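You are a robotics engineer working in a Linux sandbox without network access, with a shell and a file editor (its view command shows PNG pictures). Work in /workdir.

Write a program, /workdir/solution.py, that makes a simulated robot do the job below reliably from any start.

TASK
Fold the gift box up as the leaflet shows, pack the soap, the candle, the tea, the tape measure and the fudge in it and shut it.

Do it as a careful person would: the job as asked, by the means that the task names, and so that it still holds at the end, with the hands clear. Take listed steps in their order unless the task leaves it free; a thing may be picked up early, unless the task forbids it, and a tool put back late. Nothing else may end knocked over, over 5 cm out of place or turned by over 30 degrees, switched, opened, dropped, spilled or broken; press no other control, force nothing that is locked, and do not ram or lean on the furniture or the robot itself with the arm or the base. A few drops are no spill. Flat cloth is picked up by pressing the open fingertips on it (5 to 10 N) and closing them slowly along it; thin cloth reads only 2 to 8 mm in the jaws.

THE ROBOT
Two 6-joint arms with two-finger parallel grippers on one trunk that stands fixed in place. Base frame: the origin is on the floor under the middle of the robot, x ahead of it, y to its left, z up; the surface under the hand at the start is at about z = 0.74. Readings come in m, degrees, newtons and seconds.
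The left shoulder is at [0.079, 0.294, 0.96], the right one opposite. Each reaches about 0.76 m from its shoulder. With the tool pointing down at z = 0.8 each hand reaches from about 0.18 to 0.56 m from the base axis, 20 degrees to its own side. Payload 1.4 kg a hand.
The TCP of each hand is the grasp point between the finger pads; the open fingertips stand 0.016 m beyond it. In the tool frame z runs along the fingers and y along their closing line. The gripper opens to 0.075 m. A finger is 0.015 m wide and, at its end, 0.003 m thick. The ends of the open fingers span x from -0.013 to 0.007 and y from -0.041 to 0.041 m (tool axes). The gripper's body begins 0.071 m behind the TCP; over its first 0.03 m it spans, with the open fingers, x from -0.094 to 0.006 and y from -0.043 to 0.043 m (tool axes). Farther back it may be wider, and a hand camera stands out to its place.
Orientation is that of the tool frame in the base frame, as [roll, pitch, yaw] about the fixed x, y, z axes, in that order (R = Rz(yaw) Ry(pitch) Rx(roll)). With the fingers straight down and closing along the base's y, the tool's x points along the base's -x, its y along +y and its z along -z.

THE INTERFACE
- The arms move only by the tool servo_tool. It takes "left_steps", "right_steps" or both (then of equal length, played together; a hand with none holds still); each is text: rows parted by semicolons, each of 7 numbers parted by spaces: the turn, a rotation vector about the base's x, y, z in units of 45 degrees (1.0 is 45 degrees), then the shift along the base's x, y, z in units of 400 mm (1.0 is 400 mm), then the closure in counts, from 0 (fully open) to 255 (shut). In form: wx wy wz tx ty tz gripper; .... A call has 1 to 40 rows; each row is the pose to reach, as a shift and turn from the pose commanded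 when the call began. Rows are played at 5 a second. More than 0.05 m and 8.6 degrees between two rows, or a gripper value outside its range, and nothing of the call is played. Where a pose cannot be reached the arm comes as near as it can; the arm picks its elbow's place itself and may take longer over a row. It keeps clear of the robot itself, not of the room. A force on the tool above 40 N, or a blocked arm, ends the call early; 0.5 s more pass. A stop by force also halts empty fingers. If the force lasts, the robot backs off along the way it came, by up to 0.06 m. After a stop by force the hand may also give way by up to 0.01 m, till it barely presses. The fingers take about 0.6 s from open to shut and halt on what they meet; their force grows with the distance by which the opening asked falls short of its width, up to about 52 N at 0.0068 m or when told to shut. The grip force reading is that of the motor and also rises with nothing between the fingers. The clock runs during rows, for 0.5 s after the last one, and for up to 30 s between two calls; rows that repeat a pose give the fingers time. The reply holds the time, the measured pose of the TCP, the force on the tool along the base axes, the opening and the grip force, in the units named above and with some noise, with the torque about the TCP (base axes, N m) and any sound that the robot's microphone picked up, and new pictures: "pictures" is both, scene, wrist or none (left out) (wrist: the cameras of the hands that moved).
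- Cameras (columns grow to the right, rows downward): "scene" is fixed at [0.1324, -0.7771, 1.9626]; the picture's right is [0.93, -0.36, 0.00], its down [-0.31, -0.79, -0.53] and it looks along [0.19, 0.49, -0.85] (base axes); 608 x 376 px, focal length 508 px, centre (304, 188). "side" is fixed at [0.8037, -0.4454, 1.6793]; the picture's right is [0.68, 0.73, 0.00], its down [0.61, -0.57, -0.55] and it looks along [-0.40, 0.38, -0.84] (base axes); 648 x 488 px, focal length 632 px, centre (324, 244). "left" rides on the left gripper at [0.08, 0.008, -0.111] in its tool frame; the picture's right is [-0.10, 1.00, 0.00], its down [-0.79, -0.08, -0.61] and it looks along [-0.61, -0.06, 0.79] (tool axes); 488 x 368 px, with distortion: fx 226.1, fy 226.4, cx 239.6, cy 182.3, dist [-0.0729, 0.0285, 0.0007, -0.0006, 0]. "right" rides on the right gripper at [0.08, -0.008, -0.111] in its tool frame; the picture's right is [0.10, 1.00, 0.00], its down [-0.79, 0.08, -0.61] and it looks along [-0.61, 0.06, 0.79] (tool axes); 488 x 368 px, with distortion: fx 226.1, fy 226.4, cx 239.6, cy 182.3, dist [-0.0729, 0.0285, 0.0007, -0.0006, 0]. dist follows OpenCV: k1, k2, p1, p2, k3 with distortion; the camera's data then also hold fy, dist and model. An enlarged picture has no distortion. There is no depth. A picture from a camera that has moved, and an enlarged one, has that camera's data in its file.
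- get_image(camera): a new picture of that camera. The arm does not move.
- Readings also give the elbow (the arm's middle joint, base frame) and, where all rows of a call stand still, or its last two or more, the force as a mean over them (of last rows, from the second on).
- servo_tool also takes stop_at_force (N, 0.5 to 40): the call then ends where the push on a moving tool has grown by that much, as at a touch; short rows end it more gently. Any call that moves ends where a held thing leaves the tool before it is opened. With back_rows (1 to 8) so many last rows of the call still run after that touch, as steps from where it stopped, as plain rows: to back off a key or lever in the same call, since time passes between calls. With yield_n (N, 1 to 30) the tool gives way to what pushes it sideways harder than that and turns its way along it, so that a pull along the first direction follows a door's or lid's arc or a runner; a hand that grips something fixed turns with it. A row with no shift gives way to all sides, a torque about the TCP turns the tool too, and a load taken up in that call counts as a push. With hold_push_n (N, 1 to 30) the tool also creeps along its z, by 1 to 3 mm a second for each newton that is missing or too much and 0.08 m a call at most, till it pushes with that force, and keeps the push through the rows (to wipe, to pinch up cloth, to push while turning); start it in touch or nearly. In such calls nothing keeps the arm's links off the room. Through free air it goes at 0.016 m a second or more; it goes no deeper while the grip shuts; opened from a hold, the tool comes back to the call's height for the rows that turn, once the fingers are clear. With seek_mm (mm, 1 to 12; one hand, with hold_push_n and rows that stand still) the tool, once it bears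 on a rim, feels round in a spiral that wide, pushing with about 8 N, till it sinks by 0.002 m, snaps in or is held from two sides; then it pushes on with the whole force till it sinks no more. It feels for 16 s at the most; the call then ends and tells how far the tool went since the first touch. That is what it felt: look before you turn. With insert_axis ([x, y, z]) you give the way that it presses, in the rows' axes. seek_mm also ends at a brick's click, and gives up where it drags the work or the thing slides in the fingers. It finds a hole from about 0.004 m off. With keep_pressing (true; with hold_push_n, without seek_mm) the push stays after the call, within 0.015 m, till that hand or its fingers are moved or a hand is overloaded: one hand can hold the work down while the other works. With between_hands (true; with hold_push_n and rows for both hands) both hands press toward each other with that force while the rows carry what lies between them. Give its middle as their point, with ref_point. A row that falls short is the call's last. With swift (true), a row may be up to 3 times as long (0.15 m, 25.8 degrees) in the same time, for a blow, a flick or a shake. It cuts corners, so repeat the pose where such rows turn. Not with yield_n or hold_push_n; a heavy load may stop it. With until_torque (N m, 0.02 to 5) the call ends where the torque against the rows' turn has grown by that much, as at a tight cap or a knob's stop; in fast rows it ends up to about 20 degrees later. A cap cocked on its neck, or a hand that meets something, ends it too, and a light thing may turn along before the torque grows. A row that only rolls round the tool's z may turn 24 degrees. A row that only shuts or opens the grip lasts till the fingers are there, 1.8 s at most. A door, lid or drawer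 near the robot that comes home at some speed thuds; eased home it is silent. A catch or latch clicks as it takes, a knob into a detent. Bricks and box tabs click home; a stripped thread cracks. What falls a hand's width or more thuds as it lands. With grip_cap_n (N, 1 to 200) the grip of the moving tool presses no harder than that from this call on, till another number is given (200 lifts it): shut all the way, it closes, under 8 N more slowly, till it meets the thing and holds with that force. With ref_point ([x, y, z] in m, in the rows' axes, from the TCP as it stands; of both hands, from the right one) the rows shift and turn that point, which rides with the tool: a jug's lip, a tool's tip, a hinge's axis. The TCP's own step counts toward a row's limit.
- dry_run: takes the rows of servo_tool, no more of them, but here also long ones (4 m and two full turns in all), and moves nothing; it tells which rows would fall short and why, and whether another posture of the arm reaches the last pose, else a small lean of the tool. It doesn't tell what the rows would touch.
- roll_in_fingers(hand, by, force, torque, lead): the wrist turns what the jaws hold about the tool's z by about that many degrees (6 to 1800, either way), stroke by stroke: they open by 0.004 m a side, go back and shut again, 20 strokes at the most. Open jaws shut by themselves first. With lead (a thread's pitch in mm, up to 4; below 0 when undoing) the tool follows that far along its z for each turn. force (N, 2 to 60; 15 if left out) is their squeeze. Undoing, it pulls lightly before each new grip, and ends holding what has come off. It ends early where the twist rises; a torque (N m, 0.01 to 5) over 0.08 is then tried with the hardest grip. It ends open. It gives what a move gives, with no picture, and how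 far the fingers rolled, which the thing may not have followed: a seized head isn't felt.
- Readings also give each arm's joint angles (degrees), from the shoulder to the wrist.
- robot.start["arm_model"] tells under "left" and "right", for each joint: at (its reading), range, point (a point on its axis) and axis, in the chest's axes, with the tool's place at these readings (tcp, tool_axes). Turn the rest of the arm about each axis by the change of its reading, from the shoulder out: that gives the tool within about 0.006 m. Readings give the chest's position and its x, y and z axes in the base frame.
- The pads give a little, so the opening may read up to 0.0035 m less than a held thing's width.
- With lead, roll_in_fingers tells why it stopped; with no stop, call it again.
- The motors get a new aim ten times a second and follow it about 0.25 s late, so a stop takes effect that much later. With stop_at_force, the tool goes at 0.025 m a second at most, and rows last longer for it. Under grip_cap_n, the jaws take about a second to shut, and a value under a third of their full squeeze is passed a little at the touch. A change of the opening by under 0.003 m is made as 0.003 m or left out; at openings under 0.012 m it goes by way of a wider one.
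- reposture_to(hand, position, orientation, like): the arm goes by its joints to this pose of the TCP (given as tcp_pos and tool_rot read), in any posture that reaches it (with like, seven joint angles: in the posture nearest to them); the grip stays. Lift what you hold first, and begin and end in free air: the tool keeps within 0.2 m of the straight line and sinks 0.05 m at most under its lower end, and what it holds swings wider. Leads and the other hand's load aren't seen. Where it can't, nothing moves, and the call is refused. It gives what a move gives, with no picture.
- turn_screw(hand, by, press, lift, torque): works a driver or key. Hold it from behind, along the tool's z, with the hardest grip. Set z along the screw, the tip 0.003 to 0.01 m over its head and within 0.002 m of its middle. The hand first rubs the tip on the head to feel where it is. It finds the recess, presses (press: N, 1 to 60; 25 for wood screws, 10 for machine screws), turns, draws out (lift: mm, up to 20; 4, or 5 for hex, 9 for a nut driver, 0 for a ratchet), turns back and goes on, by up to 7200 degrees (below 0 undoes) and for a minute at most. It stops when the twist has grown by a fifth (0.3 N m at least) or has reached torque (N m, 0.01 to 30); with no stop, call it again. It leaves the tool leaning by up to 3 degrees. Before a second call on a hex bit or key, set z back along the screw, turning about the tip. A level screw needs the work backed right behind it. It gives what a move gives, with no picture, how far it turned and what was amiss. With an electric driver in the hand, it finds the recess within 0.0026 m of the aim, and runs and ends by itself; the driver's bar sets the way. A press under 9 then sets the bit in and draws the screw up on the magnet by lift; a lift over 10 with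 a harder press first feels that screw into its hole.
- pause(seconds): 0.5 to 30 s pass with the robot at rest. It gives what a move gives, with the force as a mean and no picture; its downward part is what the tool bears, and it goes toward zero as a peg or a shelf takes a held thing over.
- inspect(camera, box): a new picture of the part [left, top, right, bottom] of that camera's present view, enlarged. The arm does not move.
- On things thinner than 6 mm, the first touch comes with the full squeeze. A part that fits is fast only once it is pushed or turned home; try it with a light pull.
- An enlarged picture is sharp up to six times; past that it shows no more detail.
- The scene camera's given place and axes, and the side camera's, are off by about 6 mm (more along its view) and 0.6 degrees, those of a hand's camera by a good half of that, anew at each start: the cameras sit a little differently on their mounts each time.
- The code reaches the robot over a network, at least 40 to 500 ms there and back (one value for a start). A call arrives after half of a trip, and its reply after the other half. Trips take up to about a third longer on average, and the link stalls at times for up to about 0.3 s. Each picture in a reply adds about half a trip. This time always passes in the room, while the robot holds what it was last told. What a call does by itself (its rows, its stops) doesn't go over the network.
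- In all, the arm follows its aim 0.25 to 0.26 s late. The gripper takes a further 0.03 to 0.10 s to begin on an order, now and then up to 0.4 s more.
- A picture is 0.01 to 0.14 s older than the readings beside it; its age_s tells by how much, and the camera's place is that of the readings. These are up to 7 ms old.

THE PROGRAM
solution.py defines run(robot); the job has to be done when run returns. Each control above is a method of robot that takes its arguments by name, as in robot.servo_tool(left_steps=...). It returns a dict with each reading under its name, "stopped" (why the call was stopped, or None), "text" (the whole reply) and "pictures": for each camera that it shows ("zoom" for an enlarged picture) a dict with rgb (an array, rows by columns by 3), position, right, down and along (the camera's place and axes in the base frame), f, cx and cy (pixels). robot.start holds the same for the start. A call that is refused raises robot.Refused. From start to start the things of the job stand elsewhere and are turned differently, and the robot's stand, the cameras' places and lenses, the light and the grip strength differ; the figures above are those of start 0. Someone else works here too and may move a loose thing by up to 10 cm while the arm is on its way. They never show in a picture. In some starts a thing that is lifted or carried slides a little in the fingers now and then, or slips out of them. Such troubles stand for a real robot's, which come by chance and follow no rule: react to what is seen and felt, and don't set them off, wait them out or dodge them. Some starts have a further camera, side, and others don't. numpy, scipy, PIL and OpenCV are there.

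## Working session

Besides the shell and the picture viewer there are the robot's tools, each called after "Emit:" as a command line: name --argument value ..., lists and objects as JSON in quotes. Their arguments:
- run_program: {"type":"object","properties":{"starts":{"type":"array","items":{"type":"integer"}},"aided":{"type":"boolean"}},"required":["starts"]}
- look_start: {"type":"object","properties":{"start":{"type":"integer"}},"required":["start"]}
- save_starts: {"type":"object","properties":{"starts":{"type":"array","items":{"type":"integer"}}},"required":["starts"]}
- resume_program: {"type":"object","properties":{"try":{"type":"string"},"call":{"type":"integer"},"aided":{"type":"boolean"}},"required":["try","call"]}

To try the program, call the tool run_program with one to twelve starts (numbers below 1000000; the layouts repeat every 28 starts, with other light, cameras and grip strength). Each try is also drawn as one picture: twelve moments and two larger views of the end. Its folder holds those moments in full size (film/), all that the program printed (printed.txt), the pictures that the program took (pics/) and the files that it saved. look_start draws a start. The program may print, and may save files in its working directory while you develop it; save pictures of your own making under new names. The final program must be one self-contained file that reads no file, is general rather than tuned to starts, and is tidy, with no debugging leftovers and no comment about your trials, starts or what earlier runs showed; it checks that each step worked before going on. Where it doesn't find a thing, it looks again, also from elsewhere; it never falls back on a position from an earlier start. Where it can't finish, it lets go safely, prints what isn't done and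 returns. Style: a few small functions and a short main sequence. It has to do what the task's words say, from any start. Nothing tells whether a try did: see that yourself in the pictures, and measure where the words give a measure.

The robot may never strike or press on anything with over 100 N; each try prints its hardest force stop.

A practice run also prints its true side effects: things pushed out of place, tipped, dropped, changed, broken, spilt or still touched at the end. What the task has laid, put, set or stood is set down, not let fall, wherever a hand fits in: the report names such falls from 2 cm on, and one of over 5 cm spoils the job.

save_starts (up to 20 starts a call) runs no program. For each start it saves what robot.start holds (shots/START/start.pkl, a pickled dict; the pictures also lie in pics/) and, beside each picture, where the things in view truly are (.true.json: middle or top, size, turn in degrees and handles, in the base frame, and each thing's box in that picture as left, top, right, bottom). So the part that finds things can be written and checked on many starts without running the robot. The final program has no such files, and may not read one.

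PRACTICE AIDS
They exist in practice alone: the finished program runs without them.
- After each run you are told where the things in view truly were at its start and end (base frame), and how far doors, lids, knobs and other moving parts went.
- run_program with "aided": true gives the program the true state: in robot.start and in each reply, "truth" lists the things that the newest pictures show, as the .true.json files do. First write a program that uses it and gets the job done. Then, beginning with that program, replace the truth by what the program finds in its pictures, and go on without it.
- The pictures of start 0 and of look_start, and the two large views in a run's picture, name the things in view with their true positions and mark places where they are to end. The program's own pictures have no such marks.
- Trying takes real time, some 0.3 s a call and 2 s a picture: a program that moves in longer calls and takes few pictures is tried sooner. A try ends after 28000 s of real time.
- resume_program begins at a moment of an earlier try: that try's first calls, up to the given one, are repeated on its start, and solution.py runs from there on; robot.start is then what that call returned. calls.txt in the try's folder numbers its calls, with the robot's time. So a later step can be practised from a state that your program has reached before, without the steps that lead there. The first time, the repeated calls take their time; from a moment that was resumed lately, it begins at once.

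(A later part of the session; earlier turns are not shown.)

```bash
cd /workdir && sed -n 481,1000p solution.py
```

```text
    def project(self, C, P):
        x, y, z = np.moveaxis(apply(inv(C), P), -1, 0)
        x, y = (v / np.maximum(z, np.hypot(x, y) / 9 + 1e-6) for v in (x, y))
        k1, k2, p1, p2, _ = self.dist
        r = np.minimum(x * x + y * y, 2.5)
        k = 1 + r * (k1 + r * k2)
        return vec(x * k + 2 * p1 * x * y + p2 * (r + 2 * x * x), y * k + 2 * p2 * x * y + p1 * (r + 2 * y * y)) * self.lens.diagonal()[:2] + self.lens[:2, 2]

    def rays(self, C, uv):
        xy = cv2.undistortPoints(np.float64(uv).reshape(-1, 1, 2), self.lens, self.dist)[:, 0]
        return np.c_[xy, np.ones(len(xy))] @ C[:3, :3].T


def sample(image, uv):
    """The image's values at these pixel positions; 0 outside it."""
    flat = np.zeros((1 + uv[..., 0].size // 1024, 1024, 2), np.float32)
    flat.reshape(-1, 2)[:uv[..., 0].size] = uv.reshape(-1, 2)
    values = cv2.remap(image, flat, None, cv2.INTER_LINEAR)
    return values.reshape((-1,) + image.shape[2:])[:uv[..., 0].size].reshape(uv.shape[:-1] + image.shape[2:])


# ---------------------------------------------------------------- fitting the box, and the robot's own errors, to pictures

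NAMES = list(PANELS)
STAND, SCENE, BOX, ANGLES, WOBBLE = slice(0, 3), slice(27, 33), slice(33, 36), slice(36, 36 + len(NAMES)), slice(-6, None)
OFFSET = {'left': slice(3, 9), 'right': slice(15, 21)}
MOUNT = {'left': slice(9, 15), 'right': slice(21, 27)}
SPREAD = np.r_[.015, .02, .02, ([.02, .02, .02, .04, .04, .04] + [.003, .003, .006] + [.007] * 3) * 2, [.015] * 3, [.015] * 3,
               .02, .02, 3, [.01] * len(NAMES), [.002] * 6]
RANGE = {'FW': 110, 'IW': 93, 'BW': 110, 'LID': 110}


def blank_map():
    """Which panel covers each half millimetre of the flat blank, counted from 1."""
    image = np.zeros((1400, 700), np.uint8)
    for k, name in enumerate(NAMES):
        cv2.fillPoly(image, [np.int32(np.round((np.array(PANELS[name][3]) + (175, 250)) * 2))], k + 1)
    return image


BLANK = blank_map()


def panel_at(P):
    i, j = (np.clip(np.round((P[..., k] + low) * 2000), 0, size - 1).astype(int) for k, low, size in ((1, .25, 1400), (0, .175, 700)))
    return BLANK[i, j].astype(int) - 1


def edge_marks(step=.005):
    """Points on the panels' edges: panel, place and direction in its frame, and whether the card is cut there."""
    marks = []
    for k, name in enumerate(NAMES):
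        for a, b in zip(SHAPES[name], np.roll(SHAPES[name], -1, 0)):
            n, along = int(norm(b - a) / step), (b - a) / norm(b - a)
            for p in a + np.outer((np.arange(n) + .5) / max(n, 1), b - a):
                marks.append((k, p, along, panel_at(apply(HINGES[name], p + .001 * np.cross(along, (0, 0, 1)))) < 0))
    return [np.array(part) for part in zip(*marks)]


MARK_PANEL, MARK_PLACE, MARK_ALONG, MARK_CUT = edge_marks()
OUTLINES = [along_edges(shape, .03) for shape in SHAPES.values()]
THICK, CUTW, PRIOR = 3, 10, 40


def family(name):
    return [name] + [child for other in NAMES if PANELS[other][0] == name for child in family(other)]


def stand_pose(x):
    return shift(.3, 0, x[..., 0]) @ pose(R=rot('x', x[..., 1]) @ rot('y', x[..., 2])) @ shift(-.3, 0, -.74)


def panel_poses(x):
    angles = dict(zip(NAMES, np.moveaxis(x[..., ANGLES], -1, 0)))
    frames = folded({**angles, 'WT': angles['IW']})
    return planar(*np.moveaxis(x[..., BOX], -1, 0))[..., None, :, :] @ np.stack(np.broadcast_arrays(*frames.values()), -3)


class Sight:
    """A Kalman filter on the errors of the arms and cameras, the box's place and the angles of its creases."""

    def __init__(self, start):
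        self.x, self.P = np.zeros(len(SPREAD)), np.diag(SPREAD ** 2)
        self.mounts = {hand: inv(fk(hand, joints(hand, start))) @ camera_pose(start['pictures'][hand]) for hand in SIDE}

    def loosen(self, part, spread):
        self.P[part, part] += np.diag(np.broadcast_to(spread, self.x[part].shape) ** 2)

    def camera(self, view, x=None):
        x = self.x if x is None else x
        if view.camera == 'scene':
            at = pose(view.given[:3, 3] - (0, 0, .74))
            return at @ twist(x[..., SCENE] + x[..., WOBBLE] * (1, 1, 1, .3, .3, .3)) @ pose(R=view.given[:3, :3])
        q = view.q + x[..., OFFSET[view.camera]] + x[..., WOBBLE]
        return stand_pose(x) @ fk(view.camera, q) @ self.mounts[view.camera] @ twist(x[..., MOUNT[view.camera]])

    def edges(self, view, x, marks, face=None):
        """Where the marks show on the faces that look at the camera, the outward direction there, and which faces those are."""
        C, F = self.camera(view, x), panel_poses(x)
        if face is None:
            face = np.sign(((C[..., None, :3, 3] - F[..., :3, 3]) * F[..., :3, 2]).sum(-1))[..., MARK_PANEL[marks]]
        F = F[..., MARK_PANEL[marks], :3, :]
        P, along = F[..., 3] + face[..., None] * CARD / 2 * F[..., 2], 0
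        for k in (0, 1):
            P, along = P + F[..., k] * MARK_PLACE[marks, k, None], along + F[..., k] * MARK_ALONG[marks, k, None]
        uv = view.project(C, P)
        way = view.project(C, P + .001 * along) - uv
        return uv, way[..., ::-1] * (-1, 1) * (face / (norm(way) + 1e-9))[..., None], face

    def first_hit(self, view, x, uv):
        """The panel that is seen at each pixel, or -1."""
        C, F = self.camera(view, x), panel_poses(x)
        eye, rays = apply(inv(F), C[:3, 3])[:, None], view.rays(C, uv) @ F[:, :3, :3]
        depth = (np.sign(eye[..., 2]) * CARD / 2 - eye[..., 2]) / (rays[..., 2] + 1e-12)
        hits = panel_at(apply(np.array(list(HINGES.values())), eye + depth[..., None] * rays)) == np.arange(len(F))[:, None]
        return np.where((hits & (depth > 0)).any(0), np.where(hits & (depth > 0), depth, 9).argmin(0), -1)

    def in_view(self, view, x, without=()):
        """The marks where teal should be seen to end, and whether the table or only the card's cut edge lies beyond."""
        marks = np.flatnonzero(~np.isin(MARK_PANEL, [NAMES.index(name) for name in without]))
        uv, out, face = self.edges(view, x, marks)
        cut = ((self.edges(view, x, marks, -face)[0] - uv) * out).sum(-1) * MARK_CUT[marks]
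        free = self.first_hit(view, x, uv + 3 * out) < 0
        keep = (self.first_hit(view, x, uv - 1.5 * out) == MARK_PANEL[marks]) & (free | (cut > 1.2))
        keep &= ((uv > 4) & (uv < view.size - 5)).all(-1)
        return marks[keep], free[keep]

    def absorb(self, view, without=()):
        """Move the estimate till the marks lie on the picture's edges. Counts for each panel the marks that fit and those belied."""
        self.x[WOBBLE] = self.P[WOBBLE] = self.P[:, WOBBLE] = 0
        self.loosen(WOBBLE, SPREAD[WOBBLE])
        x, steps, known = self.x, np.sqrt(self.P.diagonal()) * 1e-3, np.linalg.inv(self.P)
        for shrink in (1, .7, .5, .3, .2, .1, .05, 0):
            marks, free = self.in_view(view, x, without)
            uv, out, face = self.edges(view, x, marks)
            H = ((self.edges(view, x + np.diag(steps), marks, face)[0] - uv) * out).sum(-1).T / steps
            reach = np.minimum(2 * np.sqrt((H @ self.P * H).sum(1)), 40) * shrink + 1.5
            miss, found = edge_near(view, uv, out, reach)
            step = 0 * x
            for _ in range(4):
                weight = found / (1.2 + reach / 1.5) ** 2 / (1 + ((miss - H @ step) / (.4 + reach / 4)) ** 2)
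                P = np.linalg.inv(known + H.T * weight @ H)
                step = self.x - x + P @ (H.T @ (weight * (miss + H @ (x - self.x))))
            x = x + step
        self.x, self.P = x, P
        fits = found & (abs(miss - H @ step) < 1.3)
        belied = ~fits & ((sample(view.warm, uv - 3 * out) > .7) | (free & (sample(view.teal, uv + 3 * out) > .7)))
        view.x, view.fits, view.belied = x, marks[fits], marks[belied]
        return np.array([np.bincount(MARK_PANEL[marks[which]], minlength=len(NAMES)) for which in (fits, belied)])

    def absorb_tips(self, views):
        """Learn how a hand's camera sits from where it shows the open fingertips."""
        def shown(x):
            return views[0].project(self.mounts[views[0].camera] @ twist(x[..., MOUNT[views[0].camera]]), [(.005, y, .016) for y in (-.0395, .0395)])
        image, uv = np.median([view.green for view in views], 0), shown(self.x)
        miss = ([tip_near(image, p) for p in uv] - uv).ravel()
        H = (shown(self.x + 1e-6 * np.eye(len(self.x))) - uv).reshape(-1, 4).T / 1e-6
        trust = np.linalg.inv(H @ self.P @ H.T + .16 * np.eye(4))
        if miss @ trust @ miss < 40:
            gain = self.P @ H.T @ trust
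            self.x, self.P = self.x + gain @ miss, self.P - gain @ H @ self.P

    def mismatch(self, view, X, names):
        """For each state, the pixels that belie it: teal beside the card, wood on a face, and plain teal on the cut edges of these panels."""
        C, F = self.camera(view, view.x), panel_poses(X)
        outlines = [np.int32(8 * view.project(C, apply(F[:, k, None] @ shift(z=np.array([-.5, .5]) * CARD), P))) for k, P in enumerate(OUTLINES)]
        middles = np.array([apply(F[:, k], P.mean(0)) for k, P in enumerate(OUTLINES)])
        order = np.argsort(-norm(middles - C[:3, 3]) - (middles[..., 2] < .006), 0).T
        marks = np.flatnonzero(MARK_CUT & np.isin(MARK_PANEL, [NAMES.index(name) for name in names]))
        uv, out, face = self.edges(view, X, marks)
        across = self.edges(view, X, marks, -face)[0] - uv
        plain = sample(cv2.erode(view.teal, np.ones((5, 5))), uv + across / 2) * ((across * out).sum(-1) > 2)
        counts = []
        for i in range(len(X)):
            image = np.zeros(view.teal.shape, np.uint8)
            for k in order[i].tolist():
                cv2.fillPoly(image, outlines[k][i, :1], 255, shift=3)
                cv2.polylines(image, outlines[k][i], True, k + 1, THICK, shift=3)
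            shown = image[tuple(np.int32(uv[i] + .5).clip(0, view.size - 1).T[::-1])] == MARK_PANEL[marks] + 1
            counts.append(np.vdot(view.teal, image == 0) + np.vdot(view.warm, image == 255) + CUTW * plain[i, shown].sum())
        return np.array(counts)

    def scan(self, views, name, before):
        """Set a crease to the angle that the pictures belie least, between the one it had before and the one expected."""
        k = ANGLES.start + NAMES.index(name)
        expected, step = self.expected[k], 1 if name in ('IW', 'BW', 'LID') else 2
        angles = expected + np.arange(min(before - expected, 0) // step * step - 12 * step, max(before - expected, 0) + 12.1 * step, step)
        angles = angles[angles > (-35 if name[-1] == 'E' else -2 * step)]
        cost = PRIOR * np.log1p(((angles - expected) / (2.5 * step)) ** 2)
        for view in views:
            X = np.tile(view.x, (len(angles), 1))
            X[:, ANGLES], X[:, k] = self.x[ANGLES], angles
            cost += self.mismatch(view, X, family(name))
        self.x[k] = angles[cost.argmin()]

    def expect(self, box, angles, slid):
        """Start from this guess at the box. What is known of the robot stays as it is."""
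        self.x[BOX] = *box[:2, 3], heading(box)
        self.x[ANGLES] = [(angles['WT'] + angles['IW']) / 2 if name == 'IW' else angles[name] for name in NAMES]
        self.P, self.expected = np.diag(SPREAD ** 2) * 1e-4, self.x.copy()
        self.loosen(BOX, (slid, slid, 250 * slid))
        flat = [name in ('base', 'WT') or abs(angles[name]) < .5 and name[-1] != 'E' for name in NAMES]
        self.loosen(ANGLES, np.where(flat, 0, [2 if name in RANGE else 4 for name in NAMES]))

    def likeliest(self, view, box, states):
        """Of these sets of angles, the one that a picture belies least."""
        X = []
        for angles in states:
            self.expect(box, angles, .01)
            X.append(self.x.copy())
        view.x = self.x
        counts = self.mismatch(view, np.array(X), ['LF'])
        return states[counts.argmin()]

    def follow(self, views, turned):
        """Fit the box by the panels that were left alone, find the turned ones, given with their former angles, and fit it all together."""
        P = self.P.copy()
        for view in views:
            self.absorb(view, [part for name in turned for part in family(name)])
        P[BOX, BOX] = np.diag([.003, .003, 1]) ** 2
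        for _ in range(3):
            for name in [*turned, *turned][:2 * len(turned) - 1]:
                self.scan(views, name, turned[name])
            self.P = P.copy()
            fits, belied = self.counts = sum(self.absorb(view) for view in views)
            turned = {name: angle for name, angle, good, bad in zip(NAMES, self.x[ANGLES], fits, belied) if bad > 4 + good / 3 and name not in ('base', 'WT')}
            if not turned:
                break
        return fits.sum(), belied.sum()


def edge_near(view, uv, out, reach):
    """How far outward of each point teal gives way to wood or a cut edge, and whether it does within reach."""
    s = np.arange(-np.ceil(1.5 * reach.max(initial=1)) - 5, np.ceil(1.5 * reach.max(initial=1)) + 5.1, .5)
    teal, yellow, green = np.moveaxis(sample(view.maps, uv[:, None] + s[:, None] * out[:, None]), -1, 0)

    def at(values, d):
        return values[:, 10 + d:len(s) - 10 + d]
    light = at(green, -4) + 10
    drop = (at(teal, -2) - at(teal, 2)) / light
    real = (at(teal, -4) > .3 * light) & (np.max([at(yellow, d) for d in (2, 4, 6, 9)], 0) > .1 * light) & (at(green, 10) > 0)
    peak = real & (drop > .12) & (drop >= np.roll(drop, 1, 1)) & (drop >= np.roll(drop, -1, 1))
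    s = s[10:-10]
    worth = np.where(peak & (abs(s) <= 1.5 * reach[:, None]), np.minimum(drop, .35) * np.exp(-(s / reach[:, None]) ** 2), 0)
    k, rows = worth.argmax(1).clip(1, len(s) - 2), np.arange(len(uv))
    a, b, c = (drop[rows, k + d] for d in (-1, 0, 1))
    return s[k] + .25 * np.clip((a - c) / np.minimum(a - 2 * b + c, -1e-6), -1, 1), worth.max(1, initial=0) > 0


def tip_near(image, uv):
    """The top of the dark wedge near a pixel."""
    X, Y = np.meshgrid(uv[0] + np.arange(-14, 14, .2), uv[1] + np.arange(-12, 20, .2))
    patch = sample(image, vec(X, Y))
    parts = cv2.connectedComponents(np.uint8(patch < (np.percentile(patch[-25:], 8) + np.median(patch[:50])) / 2))[1]
    finger = parts == parts[-1, patch[-1].argmin()]
    top = finger.any(1).argmax()
    return X[top:top + 10][finger[top:top + 10]].mean(), Y[top, 0]


# ---------------------------------------------------------------- finding things on the table

RANDOM = np.random.default_rng(0)


def narrow(score, guesses, jitters, size):
    """The best (x, y, turn) and its score, by breeding ever closer guesses from the best ones."""
    for jitter in jitters:
        top = guesses[np.argsort(-score(planar(*guesses.T)))[:25]]
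        guesses = np.vstack([top, np.repeat(top, 20, 0) + RANDOM.normal(size=(500, 3)) * (jitter, jitter, 57 * jitter / size)])
    scores = score(planar(*guesses.T))
    return guesses[scores.argmax()], scores.max()


def scatter(middle, spread, n):
    return middle + RANDOM.uniform(-1, 1, (n, 3)) * spread


def search_box(sight, views, spread):
    """The box pose that lays the most of the model's rim on teal, and how many views' worth of it that is."""
    inward = MARK_PLACE + .008 * np.cross((0, 0, 1), MARK_ALONG)
    P = apply(inv(planar(*sight.x[BOX])) @ panel_poses(sight.x)[MARK_PANEL], inward[:, None])[::8, 0]
    shots = [(view, sight.camera(view), view.teal - view.warm) for view in views]

    def score(B):
        return sum(sample(image, view.project(C, apply(B, P))).mean(-1) for view, C, image in shots)
    return narrow(score, scatter(sight.x[BOX], spread, 10000), (.02, .01, .005, .002), .2)


def find_blank(sight, views):
    """Of the poses that single views suggest for the flat box, the one whose edges all of them bear out best."""
    found = []
    for view in views:
        trial = copy.deepcopy(sight)
        trial.x[BOX] = .45, 0, 0
        trial.x[BOX] = search_box(trial, [view], (.3, .45, 180))[0]
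        fits, belied = sum(trial.absorb(other).sum(1) for other in [view] + views)
        found.append((fits - 2 * belied, *trial.x[BOX]))
    if max(found)[0] < 150:
        raise Trouble('the flat box is nowhere to be seen')
    return max(found)[1:]


def search_thing(job, views, name, xs, ys):
    """Where on the table, near a 4 mm grid, a thing's top is best filled with its colour and set off from the rest, and how well (up to 1)."""
    thing, grid = THINGS[name], vec(*np.meshgrid(xs, ys), 0)
    shots = [(view, job.sight.camera(view), view.showing(thing)) for view in views]
    rings = np.vstack([thing.outline(grown - thing.border, z) for grown, z in ((-.002, HEIGHT), (-.006, HEIGHT), (.002, HEIGHT), (.007, HEIGHT), (.002, 0), (.007, 0))])

    def shades(P):
        return np.array([sample(mask, view.project(C, P)) for view, C, mask in shots])

    def possible(P):
        near = np.min([norm((P - shoulder)[..., :2]) for shoulder in SHOULDER.values()], 0) < .72
        return near & (P[..., 0] > job.edge - .01) & (P[..., 1] > job.ends[0]) & (P[..., 1] < job.ends[1]) & (off_leaflet(job, P) > .025)

    def scores(T):
        inside, above, below = np.split(shades(apply(T, rings) + (0, 0, 1) * floor_under(job, T)[..., None, None]), 3, -1)
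        return (inside - np.minimum(above, below)).mean(-1).clip(0) * possible(T[..., :3, 3])
    seen = shades(grid + (0, 0, HEIGHT)).sum(0)
    blobs = cv2.blur(seen, (9, 9)) - 1.3 * cv2.blur(seen, (23, 23)) - 99 * ~possible(grid)
    peaks = np.where(blobs == -minimum_filter(-blobs, 9), blobs, -99)
    seeds = grid.reshape(-1, 3)[np.r_[RANDOM.choice(np.argsort(-blobs.ravel())[:100], 500), np.argsort(-peaks.ravel())[:6].repeat(50)]]
    place, _ = narrow(lambda T: (scores(T) ** 2).sum(0), scatter(seeds, (.005, .005, 180), 800), (.004, .0015, .0005), thing.radius)
    return planar(*place), scores(planar(*place)).max()


def floor_under(job, T):
    """The height of what a thing lies on: the card or the table."""
    return CARD * (panel_at((inv(job.box) @ T)[..., :3, 3]) == 0)


def on_table(sight, views, P):
    """For points of the table's plane, how many views more show wood there than something grey or white."""
    votes = 0
    for view in views:
        image = view.like(0, 0, .13, .16) - view.like(-.15, .3, .12, .11)
        image[int(.42 * len(image)):][view.green[int(.42 * len(image)):] < 75] = 0
        votes = votes + sample(image, view.project(sight.camera(view), P.reshape(-1, 3))).reshape(P.shape[:-1])
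    return votes


def find_table(sight, views):
    """The table's near edge and its right and left end."""
    def start(axis, along, across):
        P = vec(*(along[:, None], across)[::1 - 2 * axis], 0)
        return along[np.argmin(np.cumsum(on_table(sight, views, P).sum(1)))]
    edge = start(0, np.arange(.1, .45, .002), np.arange(-.5, .5, .02))
    return edge, [start(1, side * np.arange(.9, .4, -.004), edge + np.arange(.04, .3, .01)) for side in (-1, 1)]


def find_leaflet(sight, views, edge):
    """The foot of the leaflet, with y away from the robot, and how well it stands out."""
    foot = np.linspace(-.2, .2, 21)
    white, wood = vec(foot, .012, 0), np.vstack([vec(foot, -.012, 0), vec([[-.235], [.235]], np.linspace(0, .02, 6), 0).reshape(-1, 3)])

    def score(T):
        return on_table(sight, views, apply(T, wood)).clip(-1, 1).mean(-1) - on_table(sight, views, apply(T, white)).clip(-1, 1).mean(-1)
    place, fit = narrow(score, scatter((edge + .45, 0, -90), (.17, .45, 30), 6000), (.015, .006, .003), .2)
    return planar(*place), fit / 2


# ---------------------------------------------------------------- what is in the way

BODY = np.array([[[-.2, 0, .79], [.179, .435, .885]], [[-.2, .235, .8], [.122, .365, 1.06]], [[-.2, 0, .8], [.125, .06, 2]]])
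SAFE = .085
TUCKED = np.radians([0, -10, 10, -20, 0, 0])


def hand_blocks(width):
    """The hand behind its fingertips, as blocks in their frame: slices of the wedge-shaped fingers, the body, the motor and the camera."""
    d, half = np.linspace(.021, .086, 6), max(.043, width / 2 + .033)
    wedge = np.stack([vec(-.003 - .9 * d, -width / 2 - .002 - .36 * d, -d), vec(.006, width / 2 + .002 + .36 * d, .013 - d)], 1)
    return np.r_[wedge, [[(-.095, -half, -.116), (.006, half, -.086)], [(-.076, -.031, -.215), (-.014, .031, -.116)], [(.06, -.024, -.155), (.108, .024, -.115)]]]


def hand_points(width):
    return np.array([corner for block in hand_blocks(width)[[1, 3, 6, 7, 8]] for corner in itertools.product(*block.T)])


def outside(P, block):
    return norm(np.maximum(np.maximum(block[0] - P, P - block[1]), 0))


def arm_points(arm, q, width, as_read=False):
    """Balls that stand for the fingertips, the hand and the arm up to its elbow: centres and radii."""
    F = frames(arm.hand, q) if as_read else [arm.stand @ T for T in frames(arm.hand, q + arm.offset)]
    hand = apply(F[5] @ FLANGE @ TIP, np.vstack([[(0, width / 2, -.01), (0, -width / 2, -.01)], hand_points(width)]))
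    links = [apply(F[4], [(0, 0, 0), (.05, 0, 0), (0, 0, .074)]), apply(F[2], [(.18, 0, .06), (.1, 0, .06), (0, 0, 0)])]
    return np.concatenate([hand] + links, -2), np.r_[np.zeros(hand.shape[-2]), .04, .038, .05, .045, .045, .05]


def off_leaflet(job, P):
    u, v, z = np.moveaxis(apply(inv(job.leaflet), P), -1, 0)
    return np.maximum(abs(u) - .22, .3 * z - v)


def off_things(job, P):
    """How far points lie from the things on the table, where they are low enough to meet them."""
    gap = np.ones(P.shape[:-1])
    for name, T in job.things.items():
        gap = np.minimum(gap, norm(P[..., :2] - T[:2, 3]) - THINGS[name].radius)
    return np.where(P[..., 2] < .026, gap, 1)


def off_body(arm, q):
    """How far the arm keeps from the robot's board, shoulders and pole."""
    P, r = arm_points(arm, q, WIDE, True)
    P[..., 1] = abs(P[..., 1])
    return np.min([(outside(P, block) - r).min(-1) for block in BODY], 0)


def room(job, hand, q, width):
    """How far the arm keeps from the robot and the leaflet; below 0 too where it meets the table or a thing."""
    P, r = arm_points(job.arms[hand], q, width)
    gap = (off_leaflet(job, P) - .015 - r).min(-1)
    near = (P[..., 0] - r).min(-1) < BODY[0, 1, 0] + .06
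    gap[near] = np.minimum(gap[near], off_body(job.arms[hand], q[near]))
    gap[gap <= 0] = -1
    return np.where(((P[..., 2] - r)[..., 2:].min(-1) < .002) | (off_things(job, P[..., 2:-6, :]).min(-1) < 0), -1, gap)


def between_arms(job, q):
    (A, ra), (B, rb) = (arm_points(job.arms[hand], q[hand], job.arms[hand].width) for hand in SIDE)
    squares = (A * A).sum(-1)[..., :, None] + (B * B).sum(-1)[..., None, :] - 2 * A @ np.swapaxes(B, -1, -2)
    return (np.sqrt(abs(squares)) - ra[:, None] - rb).min((-1, -2))


def ease(job, hand, T, width=.03, force=0):
    """How freely the arm takes these poses and presses down there: the degrees left to its joints, or 2 mm of room for each."""
    q = job.arms[hand].solve(T)
    score = leeway(q)
    able = score > 0
    score[able] = np.minimum(score[able], room(job, hand, q[able], width) / .002 + 4)
    if force:
        give, strain = giving(hand, q[able], down(force))
        score[able] = np.min([score[able], leeway(q[able] + give) + 2, 60 * (1.1 - strain), off_body(job.arms[hand], q[able] + give) / .001], 0)
    return score


def clear_of_box(T, width, points):
    P = apply(inv(T), points)
    return min(outside(P, block).min() for block in hand_blocks(width))


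def travel(job, hand, T, width=None, height=SAFE, low=1.):
    """Go by the joints to a pose in free air, tucked in if need be: so high over the table, or so low where the box is not near."""
    arm, card = job.arms[hand], apply(job.box, rim(job.angles))
    job.anchor(hand)
    start, end = arm.solve(arm.goal), arm.solve(T)
    width, height = arm.width if width is None else width, max(height, card[:, 2].max() + .012)
    routes = []
    for via in ([], [np.r_[(start[0] + end[0]) / 2, TUCKED[1:]]], [np.r_[start[0], TUCKED[1:]], np.r_[end[0], TUCKED[1:]]]):
        stops = [start] + via + [end]
        Q = np.vstack([start] + [np.linspace(a, b, 2 + int(abs(b - a).max() / .1))[1:] for a, b in zip(stops, stops[1:])])
        for _ in range(12):
            P, r = arm_points(arm, Q, WIDE)
            far = norm(P[:, :1, :2] - card[:, :2]).min(-1) > .11
            Q[(P[..., 2] - r).min(-1) < np.where(far, min(low, height), height), 1] -= .025
        other = job.arms[OTHER[hand]]
        over_table = np.minimum(job.ends[1] - P[..., 1] - r, P[..., 1] - r - job.ends[0]).min(-1) + .04
        gap = np.min([room(job, hand, Q, WIDE), between_arms(job, {hand: Q, other.hand: other.q}) - .02, over_table], 0)
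        routes.append((min(gap.min(), gap[0], gap[-1], .03) - min(gap[0], gap[-1], .03) - .002 * len(via), Q))
    Q = max(routes, key=lambda route: route[0])[1]
    arm.trim = FREE
    job.play(hand, [(P, width, FREE) for P in arm.place(Q)] + [(T, width, FREE)])


def out_of_sight(arm, eye):
    """The swing to its side at which the tucked arm hides the least of the table from a camera."""
    swings = SIDE[arm.hand] * np.radians(np.arange(60, 121, 15))
    P, r = arm_points(arm, vec(swings, *TUCKED[1:]), WIDE)
    rays = vec(*np.meshgrid(np.linspace(.25, .6, 8), np.linspace(-.3, .3, 13)), 0).reshape(-1, 1, 1, 3) - eye
    hidden = (norm(np.cross(rays, P - eye)) / norm(rays) < r + .02).any(-1).mean(0)
    return swings[np.argmin(hidden + .1 * abs(swings))]


def rest_pose(job, hand):
    return job.arms[hand].place(np.r_[job.aside[hand], TUCKED[1:]])


def resting(job, hand):
    return apart(rest_pose(job, hand), job.arms[hand].goal)[0] < .025


def rest(job, hand):
    if job.arms[hand].push.any():
        back_off(job, hand)
    if not resting(job, hand):
        travel(job, hand, rest_pose(job, hand))


def back_off(job, hand, width=None, by=0.):
    """Let off any push, open the jaws so far, draw them back and lift them over the box."""
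    arm = job.arms[hand]
    width = arm.width if width is None else np.clip(job.opening(hand) + .015, width, WIDE)
    easing = [(arm.goal, arm.width, arm.push * part) for part in (.6, .3, 0)] + [(arm.goal, width, FREE)]
    out = arm.goal @ shift(z=-by)
    above = shift(z=max(0, .07 - out[2, 3] + width / 2 * abs(out[2, 1]))) @ out
    job.play(hand, easing + job.line(hand, out, above, step=.015, width=width), grip_cap_n=200)


def lift_hands(job):
    """After trouble: let go, and draw the hands away from whatever they touch."""
    for hand, arm in job.arms.items():
        for _ in range(2 * (not resting(job, hand))):
            with contextlib.suppress(Trouble):
                back_off(job, hand, WIDE * (not job.packing), .05 * (arm.goal[2, 3] > .065))
                break


@contextlib.contextmanager
def attempt(job, hand, turned=(), slid=.008):
    """Try a move on the box. If the robot is stopped in it, lift the hands clear. Then see what it did, and count it if it did nothing."""
    before, done = dict(job.angles), not turned
    try:
        yield
    except Trouble:
        done = False
        lift_hands(job)
    look_at_box(job, hand, {name: before[name] for name in turned}, slid)
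```

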